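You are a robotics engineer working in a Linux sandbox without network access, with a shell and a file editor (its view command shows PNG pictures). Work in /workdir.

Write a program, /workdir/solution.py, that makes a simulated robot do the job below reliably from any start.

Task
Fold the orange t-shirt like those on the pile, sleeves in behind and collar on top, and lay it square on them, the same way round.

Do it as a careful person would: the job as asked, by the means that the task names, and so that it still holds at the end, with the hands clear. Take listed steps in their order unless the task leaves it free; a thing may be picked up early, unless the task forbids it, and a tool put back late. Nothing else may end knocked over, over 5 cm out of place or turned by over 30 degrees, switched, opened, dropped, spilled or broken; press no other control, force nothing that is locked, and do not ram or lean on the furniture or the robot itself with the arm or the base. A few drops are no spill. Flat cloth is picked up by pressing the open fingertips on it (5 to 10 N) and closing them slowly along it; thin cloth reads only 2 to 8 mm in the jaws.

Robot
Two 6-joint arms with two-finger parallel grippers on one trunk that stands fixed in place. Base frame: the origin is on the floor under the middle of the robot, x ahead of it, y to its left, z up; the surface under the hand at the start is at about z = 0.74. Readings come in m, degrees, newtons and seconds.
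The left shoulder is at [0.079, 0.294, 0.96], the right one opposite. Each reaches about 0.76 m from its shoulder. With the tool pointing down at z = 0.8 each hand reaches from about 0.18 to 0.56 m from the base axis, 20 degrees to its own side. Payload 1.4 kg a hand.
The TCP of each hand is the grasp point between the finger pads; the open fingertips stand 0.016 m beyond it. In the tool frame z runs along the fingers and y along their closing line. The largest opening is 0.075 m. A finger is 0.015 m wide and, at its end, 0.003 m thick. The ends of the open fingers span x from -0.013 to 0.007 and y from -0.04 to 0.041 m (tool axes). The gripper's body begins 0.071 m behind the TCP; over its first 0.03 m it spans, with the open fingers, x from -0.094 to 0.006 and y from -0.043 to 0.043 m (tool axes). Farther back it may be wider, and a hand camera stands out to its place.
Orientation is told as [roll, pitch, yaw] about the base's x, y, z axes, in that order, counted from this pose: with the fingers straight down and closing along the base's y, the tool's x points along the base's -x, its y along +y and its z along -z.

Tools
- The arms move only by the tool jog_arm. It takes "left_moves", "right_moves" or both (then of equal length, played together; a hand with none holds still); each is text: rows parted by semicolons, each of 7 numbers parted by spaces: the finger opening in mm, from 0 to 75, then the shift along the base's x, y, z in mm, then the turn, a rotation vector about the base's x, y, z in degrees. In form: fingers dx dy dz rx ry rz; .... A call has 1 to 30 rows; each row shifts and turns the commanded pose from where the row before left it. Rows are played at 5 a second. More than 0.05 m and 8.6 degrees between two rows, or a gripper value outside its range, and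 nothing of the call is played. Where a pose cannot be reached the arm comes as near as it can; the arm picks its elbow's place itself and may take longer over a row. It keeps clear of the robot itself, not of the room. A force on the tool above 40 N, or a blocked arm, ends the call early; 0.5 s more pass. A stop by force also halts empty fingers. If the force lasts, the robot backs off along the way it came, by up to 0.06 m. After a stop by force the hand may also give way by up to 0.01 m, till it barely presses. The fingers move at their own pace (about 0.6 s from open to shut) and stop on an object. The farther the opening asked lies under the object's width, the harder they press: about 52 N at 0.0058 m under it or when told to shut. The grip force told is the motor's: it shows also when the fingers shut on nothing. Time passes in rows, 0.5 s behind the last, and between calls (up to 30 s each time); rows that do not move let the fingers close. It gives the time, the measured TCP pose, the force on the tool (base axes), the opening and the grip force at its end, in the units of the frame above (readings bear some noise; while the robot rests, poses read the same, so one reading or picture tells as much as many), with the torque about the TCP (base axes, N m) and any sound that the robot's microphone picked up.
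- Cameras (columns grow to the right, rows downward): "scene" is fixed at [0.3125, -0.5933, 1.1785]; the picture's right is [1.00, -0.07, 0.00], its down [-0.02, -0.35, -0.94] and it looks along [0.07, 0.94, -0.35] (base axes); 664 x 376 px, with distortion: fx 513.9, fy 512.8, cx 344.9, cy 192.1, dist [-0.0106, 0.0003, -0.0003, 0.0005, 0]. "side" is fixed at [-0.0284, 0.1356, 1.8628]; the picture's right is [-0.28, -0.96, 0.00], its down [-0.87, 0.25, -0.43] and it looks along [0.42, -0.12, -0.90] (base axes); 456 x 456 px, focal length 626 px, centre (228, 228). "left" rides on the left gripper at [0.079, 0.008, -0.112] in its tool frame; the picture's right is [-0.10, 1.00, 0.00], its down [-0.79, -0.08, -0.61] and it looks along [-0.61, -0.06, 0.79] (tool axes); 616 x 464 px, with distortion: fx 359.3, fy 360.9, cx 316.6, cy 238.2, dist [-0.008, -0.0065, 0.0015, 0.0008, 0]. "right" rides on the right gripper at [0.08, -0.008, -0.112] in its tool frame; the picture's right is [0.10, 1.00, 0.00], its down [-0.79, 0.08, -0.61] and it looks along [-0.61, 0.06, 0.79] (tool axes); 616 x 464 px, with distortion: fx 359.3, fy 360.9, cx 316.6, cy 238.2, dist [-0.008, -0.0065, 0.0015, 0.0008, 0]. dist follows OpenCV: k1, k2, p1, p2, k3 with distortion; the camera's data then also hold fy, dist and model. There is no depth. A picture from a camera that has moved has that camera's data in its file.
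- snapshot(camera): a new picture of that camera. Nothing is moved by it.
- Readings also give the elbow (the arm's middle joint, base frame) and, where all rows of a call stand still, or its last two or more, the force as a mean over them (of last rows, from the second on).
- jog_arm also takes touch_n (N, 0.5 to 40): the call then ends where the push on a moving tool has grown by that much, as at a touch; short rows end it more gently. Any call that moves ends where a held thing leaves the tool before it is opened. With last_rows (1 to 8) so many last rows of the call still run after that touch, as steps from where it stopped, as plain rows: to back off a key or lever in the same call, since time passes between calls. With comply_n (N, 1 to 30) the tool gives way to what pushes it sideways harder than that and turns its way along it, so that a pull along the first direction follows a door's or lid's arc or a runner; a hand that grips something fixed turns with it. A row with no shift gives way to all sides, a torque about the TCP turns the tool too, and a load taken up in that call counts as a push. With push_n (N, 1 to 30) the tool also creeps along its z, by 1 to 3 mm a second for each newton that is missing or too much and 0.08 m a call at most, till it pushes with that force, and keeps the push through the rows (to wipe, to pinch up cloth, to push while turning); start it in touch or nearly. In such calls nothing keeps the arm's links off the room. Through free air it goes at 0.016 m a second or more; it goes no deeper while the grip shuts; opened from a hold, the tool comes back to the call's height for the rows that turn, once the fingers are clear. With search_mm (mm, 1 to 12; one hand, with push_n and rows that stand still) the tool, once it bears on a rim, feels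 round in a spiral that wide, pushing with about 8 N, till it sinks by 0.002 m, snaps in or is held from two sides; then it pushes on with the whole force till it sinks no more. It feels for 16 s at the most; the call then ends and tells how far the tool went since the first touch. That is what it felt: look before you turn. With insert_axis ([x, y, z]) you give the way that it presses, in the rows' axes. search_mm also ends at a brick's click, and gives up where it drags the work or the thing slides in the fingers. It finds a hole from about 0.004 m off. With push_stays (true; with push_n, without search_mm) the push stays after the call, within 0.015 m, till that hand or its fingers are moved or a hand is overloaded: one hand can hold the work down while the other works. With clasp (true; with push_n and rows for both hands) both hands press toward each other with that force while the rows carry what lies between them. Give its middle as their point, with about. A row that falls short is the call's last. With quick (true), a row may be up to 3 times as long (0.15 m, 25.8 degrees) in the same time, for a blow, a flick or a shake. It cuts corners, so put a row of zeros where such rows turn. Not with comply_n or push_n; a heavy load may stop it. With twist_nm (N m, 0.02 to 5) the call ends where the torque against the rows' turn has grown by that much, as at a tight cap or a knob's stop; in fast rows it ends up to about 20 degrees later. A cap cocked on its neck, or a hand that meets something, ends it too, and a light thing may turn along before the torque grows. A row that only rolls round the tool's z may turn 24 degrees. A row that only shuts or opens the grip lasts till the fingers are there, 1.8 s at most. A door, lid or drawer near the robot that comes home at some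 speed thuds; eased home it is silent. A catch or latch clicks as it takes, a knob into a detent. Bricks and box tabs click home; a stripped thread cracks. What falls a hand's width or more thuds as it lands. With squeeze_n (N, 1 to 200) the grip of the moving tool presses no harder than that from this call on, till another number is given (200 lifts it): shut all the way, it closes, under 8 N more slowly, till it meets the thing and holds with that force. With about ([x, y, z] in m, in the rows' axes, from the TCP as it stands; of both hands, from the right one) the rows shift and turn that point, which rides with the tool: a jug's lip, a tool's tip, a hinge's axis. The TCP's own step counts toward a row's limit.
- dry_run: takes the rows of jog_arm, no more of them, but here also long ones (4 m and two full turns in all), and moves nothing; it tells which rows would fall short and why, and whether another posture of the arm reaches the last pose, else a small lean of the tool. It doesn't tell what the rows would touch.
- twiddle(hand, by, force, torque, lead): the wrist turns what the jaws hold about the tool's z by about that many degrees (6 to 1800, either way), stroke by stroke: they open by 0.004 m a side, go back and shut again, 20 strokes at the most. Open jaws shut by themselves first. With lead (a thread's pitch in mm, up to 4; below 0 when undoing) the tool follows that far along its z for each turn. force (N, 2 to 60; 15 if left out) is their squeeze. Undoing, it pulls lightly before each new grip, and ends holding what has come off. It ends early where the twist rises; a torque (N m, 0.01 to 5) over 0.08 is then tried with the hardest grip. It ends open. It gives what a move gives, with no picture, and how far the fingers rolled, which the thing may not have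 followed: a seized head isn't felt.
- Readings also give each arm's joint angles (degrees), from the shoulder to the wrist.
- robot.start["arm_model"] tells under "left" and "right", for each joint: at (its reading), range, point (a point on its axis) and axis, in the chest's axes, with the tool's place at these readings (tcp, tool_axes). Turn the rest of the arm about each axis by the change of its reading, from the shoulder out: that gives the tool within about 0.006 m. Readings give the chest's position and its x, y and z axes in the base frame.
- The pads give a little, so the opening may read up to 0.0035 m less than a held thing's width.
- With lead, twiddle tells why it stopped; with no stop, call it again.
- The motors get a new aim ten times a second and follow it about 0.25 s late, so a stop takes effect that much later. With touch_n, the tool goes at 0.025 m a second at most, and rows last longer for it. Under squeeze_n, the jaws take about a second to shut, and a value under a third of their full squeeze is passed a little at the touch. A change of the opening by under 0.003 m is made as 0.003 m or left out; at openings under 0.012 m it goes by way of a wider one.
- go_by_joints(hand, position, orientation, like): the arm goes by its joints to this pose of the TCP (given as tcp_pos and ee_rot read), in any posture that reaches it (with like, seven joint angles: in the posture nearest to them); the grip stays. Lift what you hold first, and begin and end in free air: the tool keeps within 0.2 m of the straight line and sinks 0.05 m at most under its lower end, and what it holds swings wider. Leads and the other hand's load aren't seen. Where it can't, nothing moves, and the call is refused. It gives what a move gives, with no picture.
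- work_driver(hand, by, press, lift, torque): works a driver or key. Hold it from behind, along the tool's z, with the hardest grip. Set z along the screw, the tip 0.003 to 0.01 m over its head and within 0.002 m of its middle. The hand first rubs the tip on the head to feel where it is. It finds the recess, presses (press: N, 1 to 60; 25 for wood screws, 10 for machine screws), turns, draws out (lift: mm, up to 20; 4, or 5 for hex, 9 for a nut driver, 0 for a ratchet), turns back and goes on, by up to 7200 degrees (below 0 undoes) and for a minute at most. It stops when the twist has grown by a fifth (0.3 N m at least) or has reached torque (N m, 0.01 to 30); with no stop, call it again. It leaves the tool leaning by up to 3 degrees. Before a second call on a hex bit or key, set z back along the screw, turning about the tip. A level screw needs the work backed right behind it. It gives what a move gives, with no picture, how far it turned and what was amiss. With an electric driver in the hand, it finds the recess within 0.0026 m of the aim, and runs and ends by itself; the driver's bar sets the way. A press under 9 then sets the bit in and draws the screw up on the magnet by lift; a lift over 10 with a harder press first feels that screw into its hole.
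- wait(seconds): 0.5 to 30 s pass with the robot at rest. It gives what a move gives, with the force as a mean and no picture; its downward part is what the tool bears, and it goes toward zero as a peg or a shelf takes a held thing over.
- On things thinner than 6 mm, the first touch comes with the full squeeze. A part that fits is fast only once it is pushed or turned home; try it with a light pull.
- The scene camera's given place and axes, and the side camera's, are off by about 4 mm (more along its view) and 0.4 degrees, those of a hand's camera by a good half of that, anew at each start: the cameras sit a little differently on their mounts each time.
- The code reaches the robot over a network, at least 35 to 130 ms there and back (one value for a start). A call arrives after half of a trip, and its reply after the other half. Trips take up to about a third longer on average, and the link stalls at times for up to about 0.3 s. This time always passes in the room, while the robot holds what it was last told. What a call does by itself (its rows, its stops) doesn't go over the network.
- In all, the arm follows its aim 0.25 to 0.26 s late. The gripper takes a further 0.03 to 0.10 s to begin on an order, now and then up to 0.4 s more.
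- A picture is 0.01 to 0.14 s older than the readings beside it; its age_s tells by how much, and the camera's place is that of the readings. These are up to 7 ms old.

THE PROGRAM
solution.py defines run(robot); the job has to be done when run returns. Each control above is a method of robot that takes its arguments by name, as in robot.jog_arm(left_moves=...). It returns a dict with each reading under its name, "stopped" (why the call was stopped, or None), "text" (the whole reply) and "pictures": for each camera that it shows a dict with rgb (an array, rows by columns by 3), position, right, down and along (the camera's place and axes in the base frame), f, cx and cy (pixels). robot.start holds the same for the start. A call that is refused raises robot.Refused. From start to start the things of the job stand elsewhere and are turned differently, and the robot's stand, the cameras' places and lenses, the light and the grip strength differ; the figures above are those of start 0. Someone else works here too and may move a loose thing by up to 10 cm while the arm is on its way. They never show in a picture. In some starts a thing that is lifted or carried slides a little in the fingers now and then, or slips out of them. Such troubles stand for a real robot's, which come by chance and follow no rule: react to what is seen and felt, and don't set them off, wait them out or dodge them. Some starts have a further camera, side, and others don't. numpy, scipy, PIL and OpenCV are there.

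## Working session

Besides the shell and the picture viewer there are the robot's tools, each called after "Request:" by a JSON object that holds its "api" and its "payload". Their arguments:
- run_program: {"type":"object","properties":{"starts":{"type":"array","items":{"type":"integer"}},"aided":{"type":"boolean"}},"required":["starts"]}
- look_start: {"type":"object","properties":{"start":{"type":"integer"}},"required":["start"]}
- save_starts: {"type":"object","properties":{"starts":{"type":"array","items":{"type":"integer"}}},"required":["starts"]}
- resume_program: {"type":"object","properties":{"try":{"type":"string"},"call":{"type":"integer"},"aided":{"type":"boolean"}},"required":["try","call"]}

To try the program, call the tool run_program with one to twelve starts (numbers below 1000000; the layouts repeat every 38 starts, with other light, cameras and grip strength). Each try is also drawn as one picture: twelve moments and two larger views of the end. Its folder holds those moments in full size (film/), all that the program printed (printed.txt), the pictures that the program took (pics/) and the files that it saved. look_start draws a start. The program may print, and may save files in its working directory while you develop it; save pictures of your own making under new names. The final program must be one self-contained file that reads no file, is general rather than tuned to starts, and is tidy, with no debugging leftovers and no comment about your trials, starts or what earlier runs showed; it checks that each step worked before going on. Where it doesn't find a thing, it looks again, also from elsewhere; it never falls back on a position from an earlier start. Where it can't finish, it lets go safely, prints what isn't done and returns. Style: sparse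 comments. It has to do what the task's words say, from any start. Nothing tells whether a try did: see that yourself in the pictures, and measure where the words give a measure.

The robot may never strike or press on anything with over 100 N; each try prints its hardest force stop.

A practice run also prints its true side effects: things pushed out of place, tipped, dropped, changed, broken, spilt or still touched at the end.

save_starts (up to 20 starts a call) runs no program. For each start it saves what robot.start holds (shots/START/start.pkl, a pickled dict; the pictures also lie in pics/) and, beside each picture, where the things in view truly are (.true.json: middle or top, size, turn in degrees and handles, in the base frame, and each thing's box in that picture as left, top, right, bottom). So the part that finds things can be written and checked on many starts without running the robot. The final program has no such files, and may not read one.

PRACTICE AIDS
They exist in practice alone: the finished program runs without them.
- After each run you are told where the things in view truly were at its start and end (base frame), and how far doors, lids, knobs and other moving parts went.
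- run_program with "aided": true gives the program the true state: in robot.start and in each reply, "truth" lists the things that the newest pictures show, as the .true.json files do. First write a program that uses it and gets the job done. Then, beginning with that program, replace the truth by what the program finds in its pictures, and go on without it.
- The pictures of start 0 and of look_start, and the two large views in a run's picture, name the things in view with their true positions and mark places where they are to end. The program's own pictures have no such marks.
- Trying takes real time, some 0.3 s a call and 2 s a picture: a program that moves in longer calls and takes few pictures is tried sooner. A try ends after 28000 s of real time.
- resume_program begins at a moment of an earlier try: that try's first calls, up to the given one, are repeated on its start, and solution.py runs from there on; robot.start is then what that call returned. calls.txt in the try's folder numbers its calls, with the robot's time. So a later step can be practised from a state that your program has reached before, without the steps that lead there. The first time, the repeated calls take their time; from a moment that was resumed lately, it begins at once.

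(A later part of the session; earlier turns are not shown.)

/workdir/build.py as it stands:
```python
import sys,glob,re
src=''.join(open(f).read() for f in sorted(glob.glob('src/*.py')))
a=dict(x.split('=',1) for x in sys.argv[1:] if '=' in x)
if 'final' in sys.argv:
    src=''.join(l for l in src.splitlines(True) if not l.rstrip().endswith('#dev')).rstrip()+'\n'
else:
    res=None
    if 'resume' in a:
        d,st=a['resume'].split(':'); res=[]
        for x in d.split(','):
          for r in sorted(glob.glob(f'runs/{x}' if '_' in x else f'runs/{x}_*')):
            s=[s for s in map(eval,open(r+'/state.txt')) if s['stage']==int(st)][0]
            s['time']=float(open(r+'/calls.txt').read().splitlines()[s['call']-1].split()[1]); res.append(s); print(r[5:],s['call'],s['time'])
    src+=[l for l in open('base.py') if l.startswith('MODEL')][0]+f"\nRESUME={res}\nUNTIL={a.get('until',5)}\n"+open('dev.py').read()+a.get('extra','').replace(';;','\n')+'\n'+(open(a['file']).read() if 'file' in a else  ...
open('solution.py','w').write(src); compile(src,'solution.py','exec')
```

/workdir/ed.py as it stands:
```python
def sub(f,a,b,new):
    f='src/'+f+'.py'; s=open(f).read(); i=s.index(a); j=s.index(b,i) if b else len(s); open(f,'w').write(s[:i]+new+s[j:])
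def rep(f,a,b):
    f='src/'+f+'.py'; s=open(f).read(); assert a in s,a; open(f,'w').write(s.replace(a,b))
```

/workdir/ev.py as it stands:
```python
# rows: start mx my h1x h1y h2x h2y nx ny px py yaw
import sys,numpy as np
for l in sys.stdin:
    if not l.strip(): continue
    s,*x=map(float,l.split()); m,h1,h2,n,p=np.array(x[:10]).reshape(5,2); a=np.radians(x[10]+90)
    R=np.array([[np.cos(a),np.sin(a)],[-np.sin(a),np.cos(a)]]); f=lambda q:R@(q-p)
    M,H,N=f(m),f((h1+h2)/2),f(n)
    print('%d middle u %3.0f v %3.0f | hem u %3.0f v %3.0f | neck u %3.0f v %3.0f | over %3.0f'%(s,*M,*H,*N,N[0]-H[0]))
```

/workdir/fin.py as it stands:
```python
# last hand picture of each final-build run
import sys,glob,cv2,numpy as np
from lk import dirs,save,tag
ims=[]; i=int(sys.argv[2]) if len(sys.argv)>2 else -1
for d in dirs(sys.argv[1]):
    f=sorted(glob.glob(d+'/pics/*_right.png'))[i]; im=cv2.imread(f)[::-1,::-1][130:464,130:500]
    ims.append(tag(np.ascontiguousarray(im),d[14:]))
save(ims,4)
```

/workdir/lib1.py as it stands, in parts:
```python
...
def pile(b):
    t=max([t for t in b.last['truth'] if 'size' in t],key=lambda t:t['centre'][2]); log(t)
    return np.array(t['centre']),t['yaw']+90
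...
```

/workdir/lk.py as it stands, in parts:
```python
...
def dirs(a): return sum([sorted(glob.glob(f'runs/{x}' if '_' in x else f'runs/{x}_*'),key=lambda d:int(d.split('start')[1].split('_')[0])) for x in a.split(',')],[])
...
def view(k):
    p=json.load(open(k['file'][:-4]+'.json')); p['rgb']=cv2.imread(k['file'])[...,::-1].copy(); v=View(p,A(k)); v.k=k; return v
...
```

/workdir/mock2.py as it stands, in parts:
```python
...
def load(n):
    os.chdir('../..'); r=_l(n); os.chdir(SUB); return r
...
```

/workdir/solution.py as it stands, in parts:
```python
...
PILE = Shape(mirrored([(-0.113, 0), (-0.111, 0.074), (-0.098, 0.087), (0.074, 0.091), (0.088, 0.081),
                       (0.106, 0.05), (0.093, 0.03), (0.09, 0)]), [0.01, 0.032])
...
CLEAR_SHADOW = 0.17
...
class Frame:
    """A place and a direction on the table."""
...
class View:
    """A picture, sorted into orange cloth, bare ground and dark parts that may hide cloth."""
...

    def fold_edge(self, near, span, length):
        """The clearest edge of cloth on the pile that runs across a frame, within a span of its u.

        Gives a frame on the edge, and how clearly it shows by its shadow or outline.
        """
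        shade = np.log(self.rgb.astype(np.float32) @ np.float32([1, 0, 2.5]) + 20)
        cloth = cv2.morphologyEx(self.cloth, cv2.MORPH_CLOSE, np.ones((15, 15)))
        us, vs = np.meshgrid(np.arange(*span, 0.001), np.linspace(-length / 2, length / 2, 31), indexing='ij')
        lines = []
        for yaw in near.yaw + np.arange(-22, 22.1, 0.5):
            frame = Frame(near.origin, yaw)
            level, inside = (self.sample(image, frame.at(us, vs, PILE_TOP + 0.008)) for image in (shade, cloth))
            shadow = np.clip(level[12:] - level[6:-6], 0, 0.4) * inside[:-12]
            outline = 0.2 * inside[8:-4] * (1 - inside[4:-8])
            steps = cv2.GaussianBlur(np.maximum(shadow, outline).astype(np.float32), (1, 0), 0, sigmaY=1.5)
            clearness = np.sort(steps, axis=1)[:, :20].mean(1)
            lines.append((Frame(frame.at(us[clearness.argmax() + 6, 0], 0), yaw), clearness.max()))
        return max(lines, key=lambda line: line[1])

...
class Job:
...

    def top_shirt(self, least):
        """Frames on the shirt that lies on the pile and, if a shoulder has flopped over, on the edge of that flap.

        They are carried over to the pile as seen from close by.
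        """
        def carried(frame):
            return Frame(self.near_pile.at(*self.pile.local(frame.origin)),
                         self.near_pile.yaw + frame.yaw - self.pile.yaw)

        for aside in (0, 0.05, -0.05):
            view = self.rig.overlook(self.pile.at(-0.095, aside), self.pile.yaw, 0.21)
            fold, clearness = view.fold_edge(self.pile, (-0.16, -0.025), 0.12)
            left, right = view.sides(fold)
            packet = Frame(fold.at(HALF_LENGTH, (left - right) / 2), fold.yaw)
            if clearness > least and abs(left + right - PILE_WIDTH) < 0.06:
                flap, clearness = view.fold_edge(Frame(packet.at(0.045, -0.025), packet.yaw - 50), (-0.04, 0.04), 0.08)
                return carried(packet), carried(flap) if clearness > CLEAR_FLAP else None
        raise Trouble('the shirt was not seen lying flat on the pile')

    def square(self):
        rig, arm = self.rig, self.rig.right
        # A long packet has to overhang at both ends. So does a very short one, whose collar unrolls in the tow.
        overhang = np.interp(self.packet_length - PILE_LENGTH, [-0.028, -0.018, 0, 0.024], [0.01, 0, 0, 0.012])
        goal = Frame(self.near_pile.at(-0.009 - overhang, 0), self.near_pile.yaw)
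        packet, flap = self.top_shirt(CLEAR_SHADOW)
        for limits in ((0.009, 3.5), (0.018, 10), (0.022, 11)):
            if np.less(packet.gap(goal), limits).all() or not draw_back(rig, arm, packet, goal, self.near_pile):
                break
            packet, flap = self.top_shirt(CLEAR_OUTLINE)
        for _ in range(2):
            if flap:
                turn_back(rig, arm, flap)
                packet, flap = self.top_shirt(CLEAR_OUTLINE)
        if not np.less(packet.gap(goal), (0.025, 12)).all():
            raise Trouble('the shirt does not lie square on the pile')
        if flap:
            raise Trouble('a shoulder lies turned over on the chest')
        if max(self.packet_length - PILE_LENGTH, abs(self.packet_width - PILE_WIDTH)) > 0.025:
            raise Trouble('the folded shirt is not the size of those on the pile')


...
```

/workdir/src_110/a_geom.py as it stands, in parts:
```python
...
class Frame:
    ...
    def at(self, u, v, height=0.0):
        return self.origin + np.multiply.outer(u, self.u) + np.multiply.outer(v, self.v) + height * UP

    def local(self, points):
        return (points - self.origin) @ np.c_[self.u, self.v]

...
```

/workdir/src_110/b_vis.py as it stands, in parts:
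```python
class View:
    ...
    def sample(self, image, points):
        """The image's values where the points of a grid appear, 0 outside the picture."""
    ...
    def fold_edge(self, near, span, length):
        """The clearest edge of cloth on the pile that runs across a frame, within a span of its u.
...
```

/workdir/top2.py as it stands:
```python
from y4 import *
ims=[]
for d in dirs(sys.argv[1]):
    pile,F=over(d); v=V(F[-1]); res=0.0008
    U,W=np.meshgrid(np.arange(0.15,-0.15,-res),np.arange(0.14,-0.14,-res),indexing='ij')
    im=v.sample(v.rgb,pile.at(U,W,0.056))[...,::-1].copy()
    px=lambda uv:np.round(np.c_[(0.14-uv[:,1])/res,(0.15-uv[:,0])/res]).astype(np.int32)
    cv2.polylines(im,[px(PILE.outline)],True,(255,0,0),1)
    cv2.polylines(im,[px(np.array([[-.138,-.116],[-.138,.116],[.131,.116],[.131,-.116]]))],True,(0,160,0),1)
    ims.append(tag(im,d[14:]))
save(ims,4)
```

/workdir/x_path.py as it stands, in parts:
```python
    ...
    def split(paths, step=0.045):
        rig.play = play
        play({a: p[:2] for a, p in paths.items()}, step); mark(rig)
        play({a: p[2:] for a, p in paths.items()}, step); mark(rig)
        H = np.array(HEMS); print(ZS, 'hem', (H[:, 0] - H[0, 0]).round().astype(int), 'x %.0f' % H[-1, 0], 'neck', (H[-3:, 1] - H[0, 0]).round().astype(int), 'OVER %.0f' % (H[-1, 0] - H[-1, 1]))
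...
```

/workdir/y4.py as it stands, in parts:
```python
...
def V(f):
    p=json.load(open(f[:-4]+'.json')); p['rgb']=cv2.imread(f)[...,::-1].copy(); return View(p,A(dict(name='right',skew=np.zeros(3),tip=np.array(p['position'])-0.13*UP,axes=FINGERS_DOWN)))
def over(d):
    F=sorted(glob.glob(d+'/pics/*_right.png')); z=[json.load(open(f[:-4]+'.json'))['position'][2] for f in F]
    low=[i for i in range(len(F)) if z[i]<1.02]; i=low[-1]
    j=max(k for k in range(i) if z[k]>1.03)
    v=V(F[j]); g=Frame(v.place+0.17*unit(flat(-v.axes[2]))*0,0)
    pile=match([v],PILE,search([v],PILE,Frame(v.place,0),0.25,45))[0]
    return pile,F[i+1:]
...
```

View /workdir/runs/111_start28537/film.png

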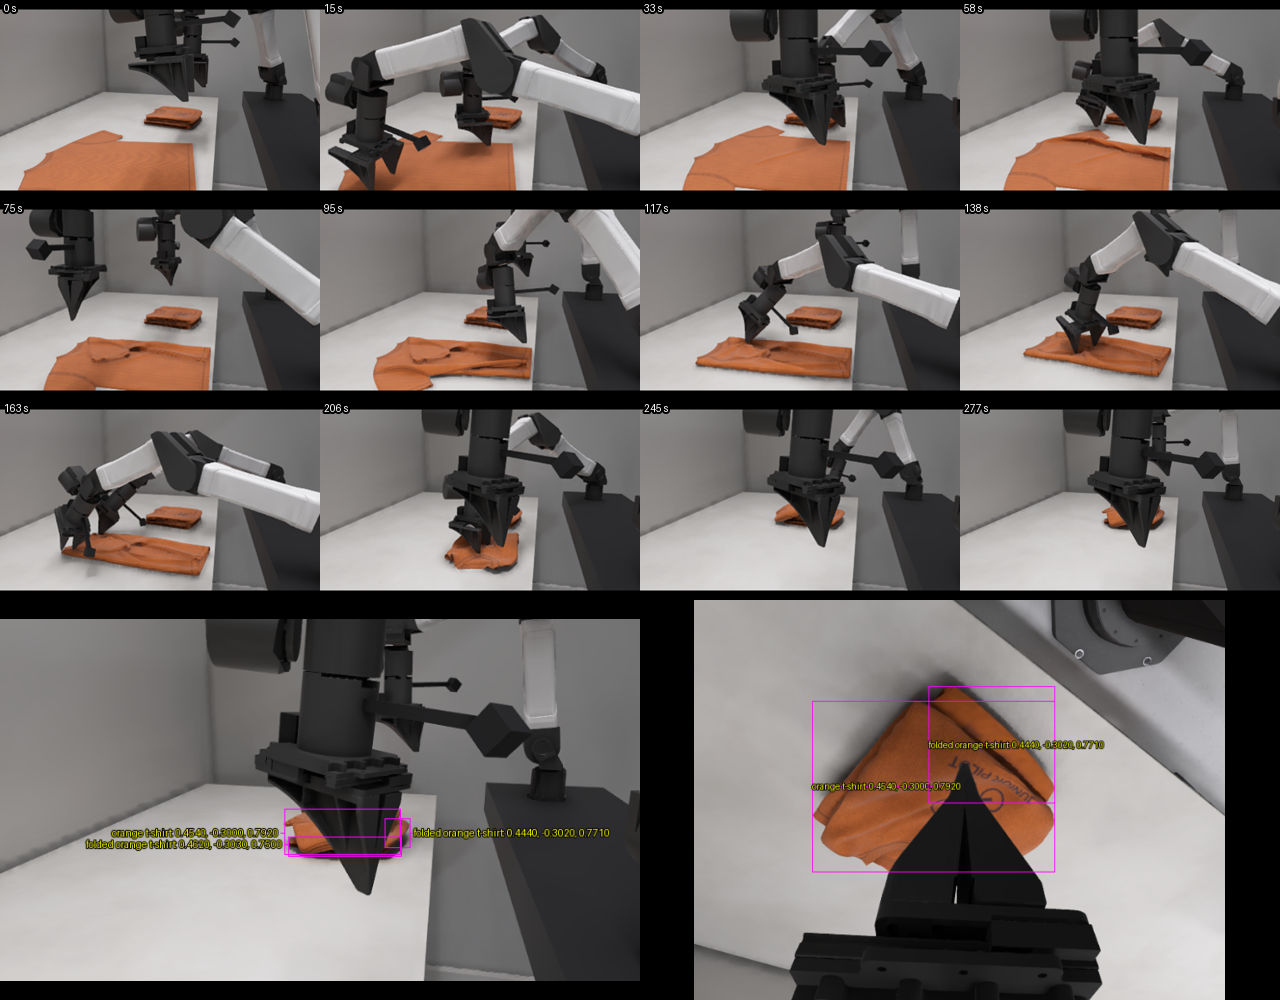

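```bash
cd /workdir && cat y4.py; ls runs/111_start28537/pics | grep png | tr '\n' ' '; tail -32 runs/111_start28537/calls.txt | cut -c1-150; python3 - <<'E'
import glob, cv2, numpy as np
rows=[]
for s in (28537,28526):
    F=sorted(glob.glob(f'runs/111_start{s}/pics/*.png'))
    F=F[-14:]
    ims=[]
    for f in F:
        im=cv2.resize(cv2.imread(f),(308,232)); cv2.putText(im,f'{s} '+f.split('/')[-1],(3,12),0,0.4,(0,255,0)); ims.append(im)
    ims.append(0*ims[0])
    rows+= [np.hstack(ims[i:i+5]) for i in (0,5,10)]
cv2.imwrite('tmp/s.png',np.vstack(rows))
E
```

```text
# fold_edge on the pictures over the pile of final-build runs (skew unknown, taken as 0)
from lk import *
def V(f):
    p=json.load(open(f[:-4]+'.json')); p['rgb']=cv2.imread(f)[...,::-1].copy(); return View(p,A(dict(name='right',skew=np.zeros(3),tip=np.array(p['position'])-0.13*UP,axes=FINGERS_DOWN)))
def over(d):
    F=sorted(glob.glob(d+'/pics/*_right.png')); z=[json.load(open(f[:-4]+'.json'))['position'][2] for f in F]
    low=[i for i in range(len(F)) if z[i]<1.02]; i=low[-1]
    j=max(k for k in range(i) if z[k]>1.03)
    v=V(F[j]); g=Frame(v.place+0.17*unit(flat(-v.axes[2]))*0,0)
    pile=match([v],PILE,search([v],PILE,Frame(v.place,0),0.25,45))[0]
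    return pile,F[i+1:]
if __name__=='__main__':
  for d in dirs(sys.argv[1]):
    pile,F=over(d); out=[]
    for f in F:
        v=V(f); fold,c=v.fold_edge(pile,(-0.16,-0.025),0.12); l,r=v.sides(fold); m=pile.local(fold.at(HALF_LENGTH,(l-r)/2))*1000
        out.append('u %3.0f v %3.0f yaw %3.0f c %.2f W %.0f'%(*m,fold.yaw-pile.yaw,c,(l+r)*1000))
    print(d[5:].replace('_start',':'),' | '.join(out))
000_left.png 000_right.png 000_scene.png 000_side.png 002_right.png 003_left.png 004_scene.png 005_side.png 007_right.png 010_right.png 012_right.png 013_left.png 024_right.png 025_left.png 029_right.png 040_right.png 041_left.png 045_right.png 058_right.png 059_left.png 060_right.png 061_left.png 065_left.png 077_right.png 078_left.png 082_left.png 092_right.png 093_left.png 096_right.png 097_left.png 111_right.png 112_left.png 116_right.png 126_left.png 137_left.png 144_right.png 145_left.png 148_right.png 149_left.png 162_right.png 163_left.png 167_right.png 169_right.png 171_right.png 185_right.png 197_right.png 134 212.3 s snapshot
135 212.4 s snapshot
136 215.1 s jog_arm
137 218.6 s jog_arm
138 218.7 s snapshot
139 220.7 s jog_arm
140 220.8 s snapshot
141 223.5 s jog_arm
142 223.6 s snapshot
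143 224.6 s jog_arm
144 225.5 s jog_arm
145 226.4 s jog_arm
146 229.4 s jog_arm
147 232.0 s jog_arm
148 232.8 s jog_arm
149 239.7 s jog_arm
150 245.5 s jog_arm
151 246.3 s jog_arm
152 249.3 s jog_arm
153 252.0 s jog_arm
154 252.1 s snapshot
155 255.2 s jog_arm
156 256.2 s jog_arm
157 257.0 s jog_arm
158 259.8 s jog_arm
159 262.7 s jog_arm
160 263.5 s jog_arm
161 268.3 s jog_arm
162 270.9 s jog_arm
163 274.3 s jog_arm
164 274.4 s snapshot
165 276.7 s jog_arm
```

View /workdir/tmp/s.png

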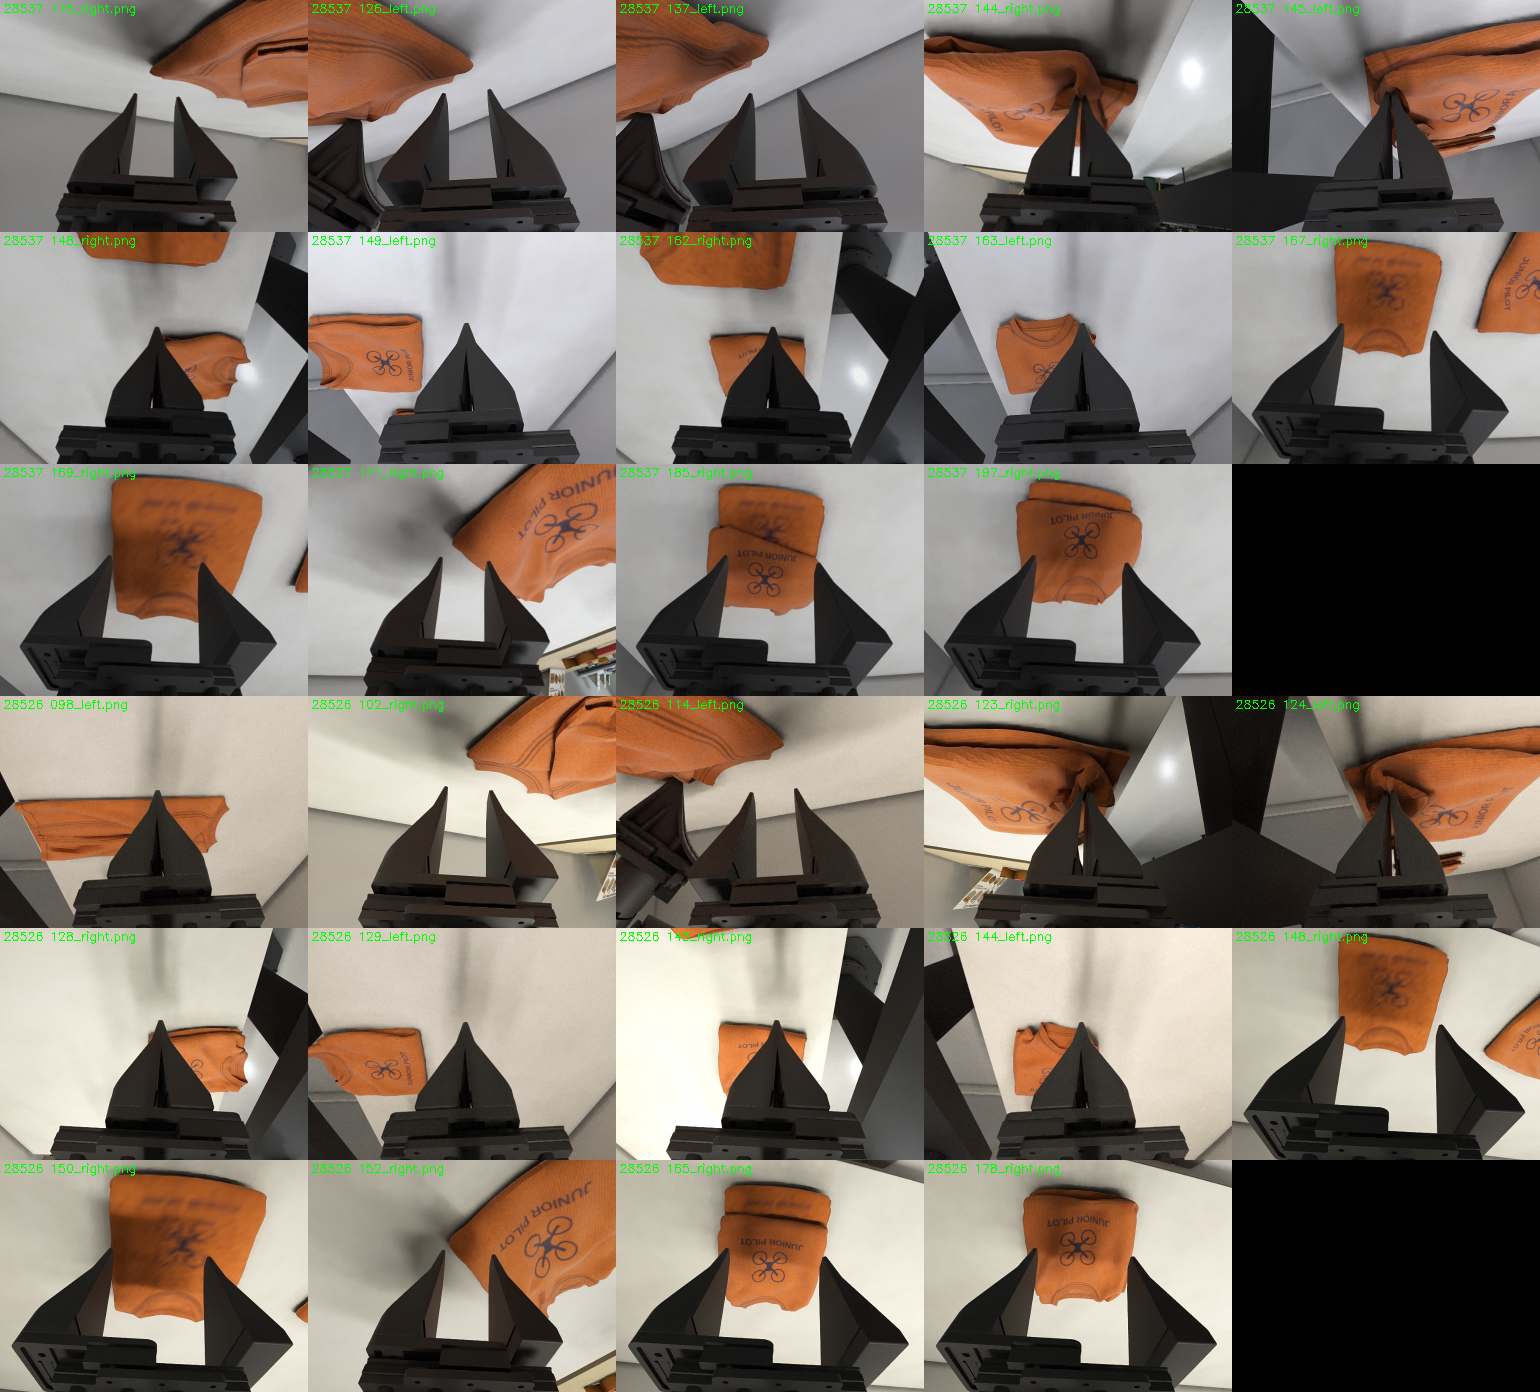

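```bash
cd /workdir && cat > n1.py <<'E'
from y4 import *
from multiprocessing import Pool
def near_end(v,pile):
    us, vs = np.meshgrid(np.arange(-0.17, -0.05, 0.001), np.arange(-0.05, 0.051, 0.005))
    return np.median(np.where(v.sample(v.label, pile.at(us, vs, 0.032)) > 0.5, us, -0.05).min(1))
def one(d):
    try: pile,F=over(d)
    except Exception as e: return d+' -'
    out=[]
    for f in F:
        v=V(f); fold,c=v.fold_edge(pile,(-0.16,-0.025),0.12); e=near_end(v,pile); fu=pile.local(fold.origin)[0]
        out.append('slid %4.0f fold %4.0f room %3.0f'%((e+0.113)*1000,fu*1000,(fu-e)*1000))
    return d[5:].replace('_start',':')+' '+' | '.join(out)
D=[d for r in ('095','097','110','111') for d in dirs(r)]
with Pool(6) as p: print('\n'.join(p.map(one,D)))
E
time OMP_NUM_THREADS=1 python3 n1.py
```

```text
095:26601 slid   -6 fold  -81 room  38 | slid   -5 fold -121 room  -3
095:26613 slid   -3 fold  -61 room  55 | slid   -3 fold -118 room  -2
095:26624 slid    1 fold  -71 room  41 | slid    4 fold -114 room  -5
095:26625 slid    2 fold  -75 room  36 | slid    5 fold -112 room  -4
095:26626 slid   -4 fold  -76 room  41 | slid   -2 fold -108 room   7
095:26627 slid   -4 fold  -72 room  45 | slid   -8 fold -124 room  -3
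095:26629 slid   -3 fold  -56 room  60 | slid   -3 fold -110 room   6
095:26630 slid   -3 fold  -58 room  58 | slid   -2 fold -109 room   6
095:26631 slid   -2 fold  -79 room  36 | slid    0 fold -109 room   4
095:26633 slid   -3 fold  -72 room  44 | slid   -1 fold -118 room  -4
095:26634 slid   -4 fold  -66 room  51 | slid   -3 fold -110 room   6
095:26637 slid   -5 fold  -51 room  67 | slid   -4 fold -116 room   1
097:28500 slid   -9 fold  -73 room  49 | slid   -7 fold -113 room   7
097:28502 slid    0 fold  -70 room  43 | slid    3 fold -106 room   4
097:28503 slid   -2 fold  -71 room  44 | slid   -1 fold -111 room   3
097:28504 slid   -2 fold  -71 room  44 | slid    1 fold -116 room  -4
097:28505 slid    2 fold  -58 room  53 | slid    4 fold -101 room   8
097:28506 slid   -4 fold  -75 room  42 | slid   -3 fold -121 room  -5
097:28507 slid   -5 fold  -65 room  53 | slid   -3 fold -112 room   4
097:28508 slid   -6 fold  -62 room  57 | slid   -4 fold -116 room   1
097:28509 slid    6 fold  -53 room  54 | slid    7 fold -109 room  -3
097:28510 slid   -5 fold  -62 room  56 | slid   -2 fold -109 room   6
097:28511 slid   -2 fold  -78 room  37 | slid    2 fold -115 room  -4
097:28512 slid   -7 fold  -61 room  59 | slid   -5 fold -122 room  -4
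110:28514 slid   -2 fold  -68 room  47 | slid   -2 fold -118 room  -3
110:28515 slid   -4 fold  -83 room  34 | slid    1 fold -104 room   8
110:28516 slid   -5 fold  -68 room  50 | slid   -5 fold -120 room  -2
110:28517 slid   -2 fold  -61 room  54 | slid    0 fold -117 room  -4
110:28518 slid   -6 fold  -64 room  55 | slid   -4 fold -120 room  -3
110:28519 slid   -1 fold  -72 room  42 | slid    2 fold -107 room   4
110:28520 slid   -4 fold  -70 room  47 | slid   -1 fold -118 room  -4
110:28521 slid   -2 fold  -72 room  43 | slid    0 fold -117 room  -4
110:28522 slid   -6 fold  -62 room  57 | slid   -4 fold -110 room   7
110:28523 slid   -2 fold  -82 room  33 | slid    8 fold -109 room  -4
110:28528 slid   -6 fold  -70 room  49 | slid   -4 fold -109 room   8
110:28532 slid   -2 fold  -71 room  44 | slid   -1 fold -117 room  -3
111:28524 slid   -1 fold  -79 room  35 | slid    8 fold -110 room  -5
111:28525 slid   -1 fold  -56 room  58 | slid    2 fold -107 room   4
111:28526 slid   -4 fold  -75 room  42 | slid   -2 fold -112 room   3
111:28527 slid   -1 fold  -70 room  44 | slid   -4 fold -120 room  -3
111:28529 slid   -4 fold  -72 room  45 | slid   -3 fold -111 room   5
111:28530 slid    4 fold  -65 room  44 | slid    7 fold -101 room   5
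111:28531 slid   -3 fold  -68 room  48 | slid   -2 fold -104 room  11
111:28533 slid   -3 fold  -59 room  57 | slid   -1 fold -118 room  -4
111:28534 slid   -1 fold  -71 room  43 | slid   -1 fold -118 room  -4
111:28535 slid   -5 fold  -69 room  49 | slid   -5 fold -113 room   5
111:28536 slid   -2 fold  -77 room  38 | slid   -1 fold -112 room   2
111:28537 slid  -18 fold  -49 room  82 | slid  -16 fold -107 room  22
real	0m9.741s
user	0m17.575s
sys	0m1.106s
```

```bash
cd /workdir && python3 - <<'E'
from ed import *
rep('b_vis','''    def fold_edge(self, near, span, length):''','''    def near_end(self, pile):
        """The u at which the cloth of the pile begins."""
        us, vs = np.meshgrid(np.arange(-0.17, -0.05, 0.001), np.arange(-0.05, 0.051, 0.005))
        return np.median(np.where(self.sample(self.label, pile.at(us, vs, 0.032)) > 0.5, us, -0.05).min(1))

    def fold_edge(self, near, span, length):''')
rep('e_job','''    def top_shirt(self, least):''','''    def follow_pile(self, view, fold):
        """If the pile's upper shirt has been dragged back under the fold, aim between it and the lower one."""
        end = view.near_end(self.pile)
        slid = end - PILE.outline[0, 0]
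        if slid < -0.012 and end < self.pile.local(fold.origin)[0] - 0.015:
            self.pile, self.near_pile = (Frame(pile.at(slid / 2, 0), pile.yaw) for pile in (self.pile, self.near_pile))

    def top_shirt(self, least):''')
rep('e_job','''                flap, clearness = view.fold_edge(''','''                self.follow_pile(view, fold)
                flap, clearness = view.fold_edge(''')
rep('e_job','''        goal = Frame(self.near_pile.at(-0.009 - overhang, 0), self.near_pile.yaw)
        packet, flap = self.top_shirt(CLEAR_SHADOW)
''','''        packet, flap = self.top_shirt(CLEAR_SHADOW)
        goal = Frame(self.near_pile.at(-0.012 - overhang, 0), self.near_pile.yaw)
''')
E
python3 build.py final && cp solution.py final_112.py && rm -rf src_112 && cp -r src src_112; awk 'length>120' solution.py | wc -l; diff final_110.py solution.py
python3 - <<'E'
# offline run of the changed step on saved pictures
import solution as S, y4, json, cv2, numpy as np, types
for d in ('runs/111_start28537','runs/111_start28526'):
    pile,F=y4.over(d)
    job=S.Job(None); job.pile=job.near_pile=S.Frame(pile.origin,pile.yaw)
    for f in F:
        p=json.load(open(f[:-4]+'.json')); p['rgb']=cv2.imread(f)[...,::-1].copy()
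        job.rig=types.SimpleNamespace(overlook=lambda *a:S.View(p))
        pk,fl=job.top_shirt(S.CLEAR_OUTLINE)
        print(d[-5:], 'pile shift',np.round(pile.local(job.near_pile.origin)*1000),'packet',np.round(pile.local(pk.origin)*1000),fl)
E
```

```text
0
235a236,240
>     def near_end(self, pile):
>         """The u at which the cloth of the pile begins."""
>         us, vs = np.meshgrid(np.arange(-0.17, -0.05, 0.001), np.arange(-0.05, 0.051, 0.005))
>         return np.median(np.where(self.sample(self.label, pile.at(us, vs, 0.032)) > 0.5, us, -0.05).min(1))
> 
1041a1047,1053
>     def follow_pile(self, view, fold):
>         """If the pile's upper shirt has been dragged back under the fold, aim between it and the lower one."""
>         end = view.near_end(self.pile)
>         slid = end - PILE.outline[0, 0]
>         if slid < -0.012 and end < self.pile.local(fold.origin)[0] - 0.015:
>             self.pile, self.near_pile = (Frame(pile.at(slid / 2, 0), pile.yaw) for pile in (self.pile, self.near_pile))
> 
1056a1069
>                 self.follow_pile(view, fold)
1065d1077
<         goal = Frame(self.near_pile.at(-0.009 - overhang, 0), self.near_pile.yaw)
1066a1079
>         goal = Frame(self.near_pile.at(-0.012 - overhang, 0), self.near_pile.yaw)
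28537 pile shift [-9. -0.] packet [ 50. -18.] None
28537 pile shift [-9. -0.] packet [-3.  2.] None
28526 pile shift [0. 0.] packet [ 29. -10.] None
28526 pile shift [0. 0.] packet [-8. -5.] None
```

Request:
{"api": "run_program", "payload": {"starts": [28537,30437,30400,30401,30402,30403,30404,30405,30406,30408,30411,30413]}}

```text
start 28537: the program ran to its end; ended at 267 s after 164 calls; force stops 0; side effects: none; picture: runs/112_start28537/film.png
truly, at the start (base frame, m): orange t-shirt middle [0.55, 0.126, 0.742], its own corners (two of the hem, then the upper outer ends) [[0.345, -0.072, 0.742], [0.297, 0.257, 0.742], [0.627, 0.392, 0.743], [0.7, -0.107, 0.743]], the middle of its top edge [0.751, 0.155, 0.742], 100% lying open; folded orange t-shirt middle [0.452, -0.298, 0.771], turned -99.0 degrees; folded orange t-shirt middle [0.462, -0.302, 0.75], turned -101.0 degrees
truly, at the end (base frame, m): orange t-shirt middle [0.443, -0.302, 0.794], its own corners (two of the hem, then the upper outer ends) [[0.543, -0.309, 0.79], [0.536, -0.337, 0.79], [0.42, -0.355, 0.791], [0.404, -0.271, 0.791]], the middle of its top edge [0.548, -0.326, 0.789], 28% lying open; folded orange t-shirt middle [0.454, -0.299, 0.771], turned -99.0 degrees; folded orange t-shirt middle [0.464, -0.302, 0.75], turned -101.0 degrees

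start 30437: the program ran to its end; ended at 283 s after 163 calls; force stops 0; side effects: none; picture: runs/112_start30437/film.png
truly, at the start (base frame, m): orange t-shirt middle [0.55, 0.126, 0.742], its own corners (two of the hem, then the upper outer ends) [[0.345, -0.072, 0.742], [0.297, 0.257, 0.742], [0.627, 0.392, 0.743], [0.7, -0.107, 0.743]], the middle of its top edge [0.751, 0.155, 0.742], 100% lying open; folded orange t-shirt middle [0.452, -0.298, 0.771], turned -99.0 degrees; folded orange t-shirt middle [0.462, -0.302, 0.75], turned -101.0 degrees
truly, at the end (base frame, m): orange t-shirt middle [0.446, -0.305, 0.795], its own corners (two of the hem, then the upper outer ends) [[0.548, -0.303, 0.791], [0.548, -0.344, 0.79], [0.441, -0.375, 0.792], [0.427, -0.265, 0.791]], the middle of its top edge [0.538, -0.316, 0.79], 30% lying open; folded orange t-shirt middle [0.44, -0.301, 0.771], turned -101.0 degrees; folded orange t-shirt middle [0.461, -0.303, 0.75], turned -102.0 degrees

start 30400: the program ran to its end; ended at 246 s after 148 calls; force stops 0; side effects: none; picture: runs/112_start30400/film.png
truly, at the start (base frame, m): orange t-shirt middle [0.538, 0.072, 0.742], its own corners (two of the hem, then the upper outer ends) [[0.327, -0.12, 0.742], [0.289, 0.211, 0.742], [0.624, 0.335, 0.743], [0.68, -0.166, 0.743]], the middle of its top edge [0.74, 0.094, 0.742], 100% lying open; folded orange t-shirt middle [0.42, -0.393, 0.771], turned -118.0 degrees; folded orange t-shirt middle [0.428, -0.39, 0.75], turned -120.0 degrees
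truly, at the end (base frame, m): orange t-shirt middle [0.414, -0.384, 0.793], its own corners (two of the hem, then the upper outer ends) [[0.506, -0.406, 0.791], [0.479, -0.435, 0.79], [0.438, -0.369, 0.79], [0.417, -0.428, 0.795]], the middle of its top edge [0.52, -0.432, 0.783], 28% lying open; folded orange t-shirt middle [0.42, -0.394, 0.771], turned -118.0 degrees; folded orange t-shirt middle [0.429, -0.39, 0.75], turned -120.0 degrees

start 30401: the program ran to its end; ended at 276 s after 173 calls; force stops 0; side effects: none; picture: runs/112_start30401/film.png
truly, at the start (base frame, m): orange t-shirt middle [0.514, 0.113, 0.742], its own corners (two of the hem, then the upper outer ends) [[0.315, -0.091, 0.742], [0.257, 0.237, 0.742], [0.584, 0.382, 0.743], [0.671, -0.116, 0.743]], the middle of its top edge [0.714, 0.148, 0.742], 100% lying open; folded orange t-shirt middle [0.421, -0.3, 0.771], turned -105.0 degrees; folded orange t-shirt middle [0.431, -0.3, 0.75], turned -108.0 degrees
truly, at the end (base frame, m): orange t-shirt middle [0.41, -0.296, 0.793], its own corners (two of the hem, then the upper outer ends) [[0.491, -0.283, 0.791], [0.467, -0.347, 0.791], [0.447, -0.323, 0.786], [0.445, -0.331, 0.797]], the middle of its top edge [0.529, -0.311, 0.783], 30% lying open; folded orange t-shirt middle [0.423, -0.301, 0.771], turned -105.0 degrees; folded orange t-shirt middle [0.433, -0.301, 0.75], turned -108.0 degrees

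start 30402: the program ran to its end; ended at 253 s after 149 calls; force stops 0; side effects: none; picture: runs/112_start30402/film.png
truly, at the start (base frame, m): orange t-shirt middle [0.523, -0.023, 0.742], its own corners (two of the hem, then the upper outer ends) [[0.297, -0.196, 0.742], [0.287, 0.137, 0.742], [0.63, 0.233, 0.743], [0.645, -0.272, 0.743]], the middle of its top edge [0.726, -0.017, 0.742], 100% lying open; folded orange t-shirt middle [0.468, -0.493, 0.771], turned -95.0 degrees; folded orange t-shirt middle [0.478, -0.494, 0.75], turned -98.0 degrees
truly, at the end (base frame, m): orange t-shirt middle [0.461, -0.492, 0.793], its own corners (two of the hem, then the upper outer ends) [[0.556, -0.488, 0.79], [0.554, -0.522, 0.79], [0.489, -0.499, 0.788], [0.489, -0.525, 0.797]], the middle of its top edge [0.562, -0.519, 0.792], 27% lying open; folded orange t-shirt middle [0.47, -0.493, 0.771], turned -95.0 degrees; folded orange t-shirt middle [0.481, -0.494, 0.75], turned -98.0 degrees

start 30403: the program ran to its end; ended at 267 s after 160 calls; force stops 0; side effects: none; picture: runs/112_start30403/film.png
truly, at the start (base frame, m): orange t-shirt middle [0.431, -0.034, 0.742], its own corners (two of the hem, then the upper outer ends) [[0.189, -0.185, 0.742], [0.211, 0.147, 0.742], [0.563, 0.21, 0.743], [0.528, -0.294, 0.743]], the middle of its top edge [0.633, -0.048, 0.742], 100% lying open; folded orange t-shirt middle [0.403, -0.506, 0.771], turned -88.0 degrees; folded orange t-shirt middle [0.413, -0.502, 0.75], turned -91.0 degrees
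truly, at the end (base frame, m): orange t-shirt middle [0.397, -0.508, 0.794], its own corners (two of the hem, then the upper outer ends) [[0.487, -0.494, 0.791], [0.487, -0.524, 0.791], [0.405, -0.54, 0.791], [0.425, -0.522, 0.803]], the middle of its top edge [0.506, -0.501, 0.785], 28% lying open; folded orange t-shirt middle [0.405, -0.506, 0.771], turned -88.0 degrees; folded orange t-shirt middle [0.415, -0.502, 0.75], turned -91.0 degrees

start 30404: the program ran to its end; ended at 259 s after 159 calls; force stops 0; side effects: none; picture: runs/112_start30404/film.png
truly, at the start (base frame, m): orange t-shirt middle [0.538, -0.002, 0.742], its own corners (two of the hem, then the upper outer ends) [[0.315, -0.179, 0.742], [0.299, 0.154, 0.742], [0.641, 0.256, 0.743], [0.665, -0.248, 0.743]], the middle of its top edge [0.741, 0.008, 0.742], 100% lying open; folded orange t-shirt middle [0.452, -0.438, 0.771], turned -91.0 degrees; folded orange t-shirt middle [0.462, -0.436, 0.75], turned -93.0 degrees
truly, at the end (base frame, m): orange t-shirt middle [0.448, -0.44, 0.793], its own corners (two of the hem, then the upper outer ends) [[0.55, -0.434, 0.79], [0.543, -0.469, 0.79], [0.479, -0.461, 0.788], [0.463, -0.452, 0.801]], the middle of its top edge [0.547, -0.44, 0.792], 29% lying open; folded orange t-shirt middle [0.457, -0.438, 0.771], turned -91.0 degrees; folded orange t-shirt middle [0.467, -0.435, 0.75], turned -93.0 degrees

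start 30405: the program ran to its end; ended at 248 s after 145 calls; force stops 0; side effects: none; picture: runs/112_start30405/film.png
truly, at the start (base frame, m): orange t-shirt middle [0.481, -0.034, 0.742], its own corners (two of the hem, then the upper outer ends) [[0.234, -0.175, 0.742], [0.268, 0.156, 0.742], [0.621, 0.206, 0.743], [0.569, -0.296, 0.743]], the middle of its top edge [0.683, -0.054, 0.742], 100% lying open; folded orange t-shirt middle [0.47, -0.453, 0.771], turned -89.0 degrees; folded orange t-shirt middle [0.48, -0.449, 0.75], turned -92.0 degrees
truly, at the end (base frame, m): orange t-shirt middle [0.464, -0.456, 0.794], its own corners (two of the hem, then the upper outer ends) [[0.561, -0.446, 0.796], [0.56, -0.477, 0.79], [0.477, -0.43, 0.793], [0.46, -0.475, 0.793]], the middle of its top edge [0.571, -0.45, 0.795], 27% lying open; folded orange t-shirt middle [0.471, -0.453, 0.771], turned -89.0 degrees; folded orange t-shirt middle [0.482, -0.449, 0.75], turned -92.0 degrees

start 30406: the program ran to its end; ended at 257 s after 151 calls; force stops 0; side effects: none; picture: runs/112_start30406/film.png
truly, at the start (base frame, m): orange t-shirt middle [0.546, -0.097, 0.742], its own corners (two of the hem, then the upper outer ends) [[0.371, -0.323, 0.742], [0.277, -0.003, 0.742], [0.584, 0.177, 0.743], [0.728, -0.307, 0.743]], the middle of its top edge [0.74, -0.04, 0.742], 100% lying open; folded orange t-shirt middle [0.511, -0.57, 0.771], turned -114.0 degrees; folded orange t-shirt middle [0.52, -0.565, 0.75], turned -116.0 degrees
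truly, at the end (base frame, m): orange t-shirt middle [0.505, -0.564, 0.793], its own corners (two of the hem, then the upper outer ends) [[0.605, -0.578, 0.791], [0.587, -0.609, 0.791], [0.525, -0.585, 0.79], [0.513, -0.598, 0.794]], the middle of its top edge [0.606, -0.606, 0.787], 27% lying open; folded orange t-shirt middle [0.512, -0.571, 0.771], turned -114.0 degrees; folded orange t-shirt middle [0.521, -0.566, 0.75], turned -117.0 degrees

start 30408: the program ran to its end; ended at 259 s after 161 calls; force stops 0; side effects: none; picture: runs/112_start30408/film.png
truly, at the start (base frame, m): orange t-shirt middle [0.487, 0.027, 0.742], its own corners (two of the hem, then the upper outer ends) [[0.33, -0.211, 0.742], [0.211, 0.1, 0.742], [0.503, 0.303, 0.743], [0.684, -0.168, 0.743]], the middle of its top edge [0.676, 0.1, 0.742], 100% lying open; folded orange t-shirt middle [0.48, -0.455, 0.771], turned -118.0 degrees; folded orange t-shirt middle [0.489, -0.451, 0.75], turned -121.0 degrees
truly, at the end (base frame, m): orange t-shirt middle [0.474, -0.453, 0.793], its own corners (two of the hem, then the upper outer ends) [[0.575, -0.489, 0.791], [0.545, -0.521, 0.79], [0.514, -0.464, 0.786], [0.47, -0.456, 0.791]], the middle of its top edge [0.561, -0.511, 0.788], 30% lying open; folded orange t-shirt middle [0.481, -0.456, 0.771], turned -118.0 degrees; folded orange t-shirt middle [0.489, -0.452, 0.75], turned -121.0 degrees

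start 30411: the program ran to its end; ended at 276 s after 156 calls; force stops 0; side effects: none; picture: runs/112_start30411/film.png
truly, at the start (base frame, m): orange t-shirt middle [0.531, 0.111, 0.742], its own corners (two of the hem, then the upper outer ends) [[0.354, -0.113, 0.742], [0.263, 0.207, 0.742], [0.572, 0.385, 0.743], [0.71, -0.1, 0.743]], the middle of its top edge [0.726, 0.167, 0.742], 100% lying open; folded orange t-shirt middle [0.474, -0.379, 0.771], turned -112.0 degrees; folded orange t-shirt middle [0.483, -0.375, 0.75], turned -114.0 degrees
truly, at the end (base frame, m): orange t-shirt middle [0.47, -0.381, 0.793], its own corners (two of the hem, then the upper outer ends) [[0.568, -0.413, 0.791], [0.549, -0.451, 0.791], [0.51, -0.403, 0.786], [0.508, -0.368, 0.79]], the middle of its top edge [0.555, -0.431, 0.791], 30% lying open; folded orange t-shirt middle [0.477, -0.382, 0.771], turned -112.0 degrees; folded orange t-shirt middle [0.486, -0.377, 0.75], turned -114.0 degrees

start 30413: the program ran to its end; ended at 256 s after 158 calls; force stops 0; side effects: none; picture: runs/112_start30413/film.png
truly, at the start (base frame, m): orange t-shirt middle [0.474, 0.11, 0.742], its own corners (two of the hem, then the upper outer ends) [[0.248, -0.063, 0.742], [0.237, 0.269, 0.742], [0.581, 0.366, 0.743], [0.597, -0.138, 0.743]], the middle of its top edge [0.677, 0.117, 0.742], 100% lying open; folded orange t-shirt middle [0.47, -0.344, 0.771], turned -79.0 degrees; folded orange t-shirt middle [0.481, -0.332, 0.75], turned -82.0 degrees
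truly, at the end (base frame, m): orange t-shirt middle [0.461, -0.347, 0.794], its own corners (two of the hem, then the upper outer ends) [[0.548, -0.317, 0.791], [0.538, -0.35, 0.793], [0.482, -0.337, 0.786], [0.516, -0.371, 0.798]], the middle of its top edge [0.565, -0.323, 0.784], 28% lying open; folded orange t-shirt middle [0.474, -0.344, 0.771], turned -79.0 degrees; folded orange t-shirt middle [0.483, -0.332, 0.75], turned -82.0 degrees
```

```bash
cd /workdir; for d in runs/112_*; do echo "$d: $(cat $d/printed.txt)"; done; python3 ev.py <<'E'
28537 443 -302 543 -309 536 -337 548 -326 454 -299 -99
30437 446 -305 548 -303 548 -344 538 -316 440 -301 -101
30400 414 -384 506 -406 479 -435 520 -432 420 -394 -118
30401 410 -296 491 -283 467 -347 529 -311 423 -301 -105
30402 461 -492 556 -488 554 -522 562 -519 470 -493 -95
30403 397 -508 487 -494 487 -524 506 -501 405 -506 -88
30404 448 -440 550 -434 543 -469 547 -440 457 -438 -91
30405 464 -456 561 -446 560 -477 571 -450 471 -453 -89
30406 505 -564 605 -578 587 -609 606 -606 512 -571 -114
30408 474 -453 575 -489 545 -521 561 -511 481 -456 -118
30411 470 -381 568 -413 549 -451 555 -431 477 -382 -112
30413 461 -347 548 -317 538 -350 565 -323 474 -344 -79
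E
python3 top2.py 112; cp tmp/s.png tmp/s_top.png; python3 fin.py 112; python3 y4.py 112; sed -i "s/('095','097','110','111')/sys.argv[1:]/" n1.py; OMP_NUM_THREADS=1 python3 n1.py 112
```

```text
runs/112_start28537: 
runs/112_start30400: 
runs/112_start30401: 
runs/112_start30402: 
runs/112_start30403: 
runs/112_start30404: 
runs/112_start30405: 
runs/112_start30406: 
runs/112_start30408: 
runs/112_start30411: 
runs/112_start30413: 
runs/112_start30437: 
28537 middle u -10 v  -5 | hem u  88 v -10 | neck u  97 v -12 | over   9
30437 middle u   7 v  -3 | hem u 110 v  -1 | neck u  99 v   4 | over -11
30400 middle u -10 v   6 | hem u  76 v  11 | neck u 106 v  13 | over  30
30401 middle u -14 v   1 | hem u  58 v   1 | neck u 105 v  18 | over  47
30402 middle u  -9 v   0 | hem u  86 v  -5 | neck u  94 v -18 | over   8
30403 middle u  -8 v  -2 | hem u  82 v  -6 | neck u 101 v   1 | over  19
30404 middle u  -9 v  -2 | hem u  90 v -12 | neck u  90 v  -0 | over   0
30405 middle u  -7 v  -3 | hem u  89 v -10 | neck u 100 v   1 | over  11
30406 middle u  -9 v   4 | hem u  86 v  14 | neck u 100 v   6 | over  14
30408 middle u  -8 v  -1 | hem u  93 v  -6 | neck u  96 v -11 | over   4
30411 middle u  -7 v  -2 | hem u  94 v -16 | neck u  91 v -16 | over  -4
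30413 middle u -13 v  -0 | hem u  70 v  -3 | neck u  93 v   3 | over  24
112:28537 u  22 v  16 yaw   2 c 0.34 W 184 | u -11 v  -5 yaw  -0 c 0.19 W 191
112:30400 u  22 v  -1 yaw  -1 c 0.29 W 188 | u -20 v   0 yaw  -0 c 0.13 W 188
112:30401 u  32 v  -4 yaw -10 c 0.33 W 204 | u -18 v  -3 yaw  -1 c 0.12 W 202
112:30402 u  34 v   6 yaw   0 c 0.33 W 194 | u -13 v   1 yaw   1 c 0.13 W 190
112:30403 u  28 v  -5 yaw  -2 c 0.36 W 188 | u  -7 v  -0 yaw   0 c 0.22 W 190
112:30404 u  40 v   1 yaw  -4 c 0.36 W 205 | u  -1 v  -0 yaw  -2 c 0.17 W 202
112:30405 u  35 v  -1 yaw  -4 c 0.35 W 192 | u   1 v   7 yaw   0 c 0.27 W 193
112:30406 u  28 v  -3 yaw  -4 c 0.34 W 195 | u -17 v  -2 yaw  -2 c 0.13 W 190
112:30408 u  33 v -21 yaw -14 c 0.32 W 206 | u  -5 v  -5 yaw  -3 c 0.22 W 203
112:30411 u  32 v  -8 yaw  -8 c 0.34 W 194 | u -14 v  -0 yaw  -2 c 0.13 W 192 | u -15 v   2 yaw  -0 c 0.13 W 194
112:30413 u  30 v   2 yaw  -4 c 0.35 W 192 | u -12 v   1 yaw  -2 c 0.14 W 192
112:30437 u  55 v -19 yaw -22 c 0.34 W 224 | u -12 v   2 yaw   8 c 0.26 W 212
112:28537 slid   -8 fold  -81 room  40 | slid   -6 fold -115 room   4
112:30400 slid   -9 fold  -82 room  40 | slid   -8 fold -124 room  -3
112:30401 slid   -6 fold  -71 room  48 | slid   -6 fold -122 room  -3
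112:30402 slid   -1 fold  -70 room  44 | slid    1 fold -117 room  -5
112:30403 slid   -4 fold  -76 room  41 | slid   -3 fold -111 room   5
112:30404 slid    0 fold  -64 room  49 | slid    5 fold -105 room   3
112:30405 slid    1 fold  -69 room  43 | slid    1 fold -103 room   9
112:30406 slid   -5 fold  -76 room  42 | slid   -3 fold -121 room  -5
112:30408 slid   -3 fold  -65 room  51 | slid   -1 fold -109 room   5
112:30411 slid   -5 fold  -70 room  48 | slid   -1 fold -118 room  -4 | slid   -1 fold -119 room  -5
112:30413 slid   -4 fold  -74 room  43 | slid    0 fold -116 room  -3
112:30437 slid  -20 fold  -43 room  90 | slid  -19 fold -115 room  17
```

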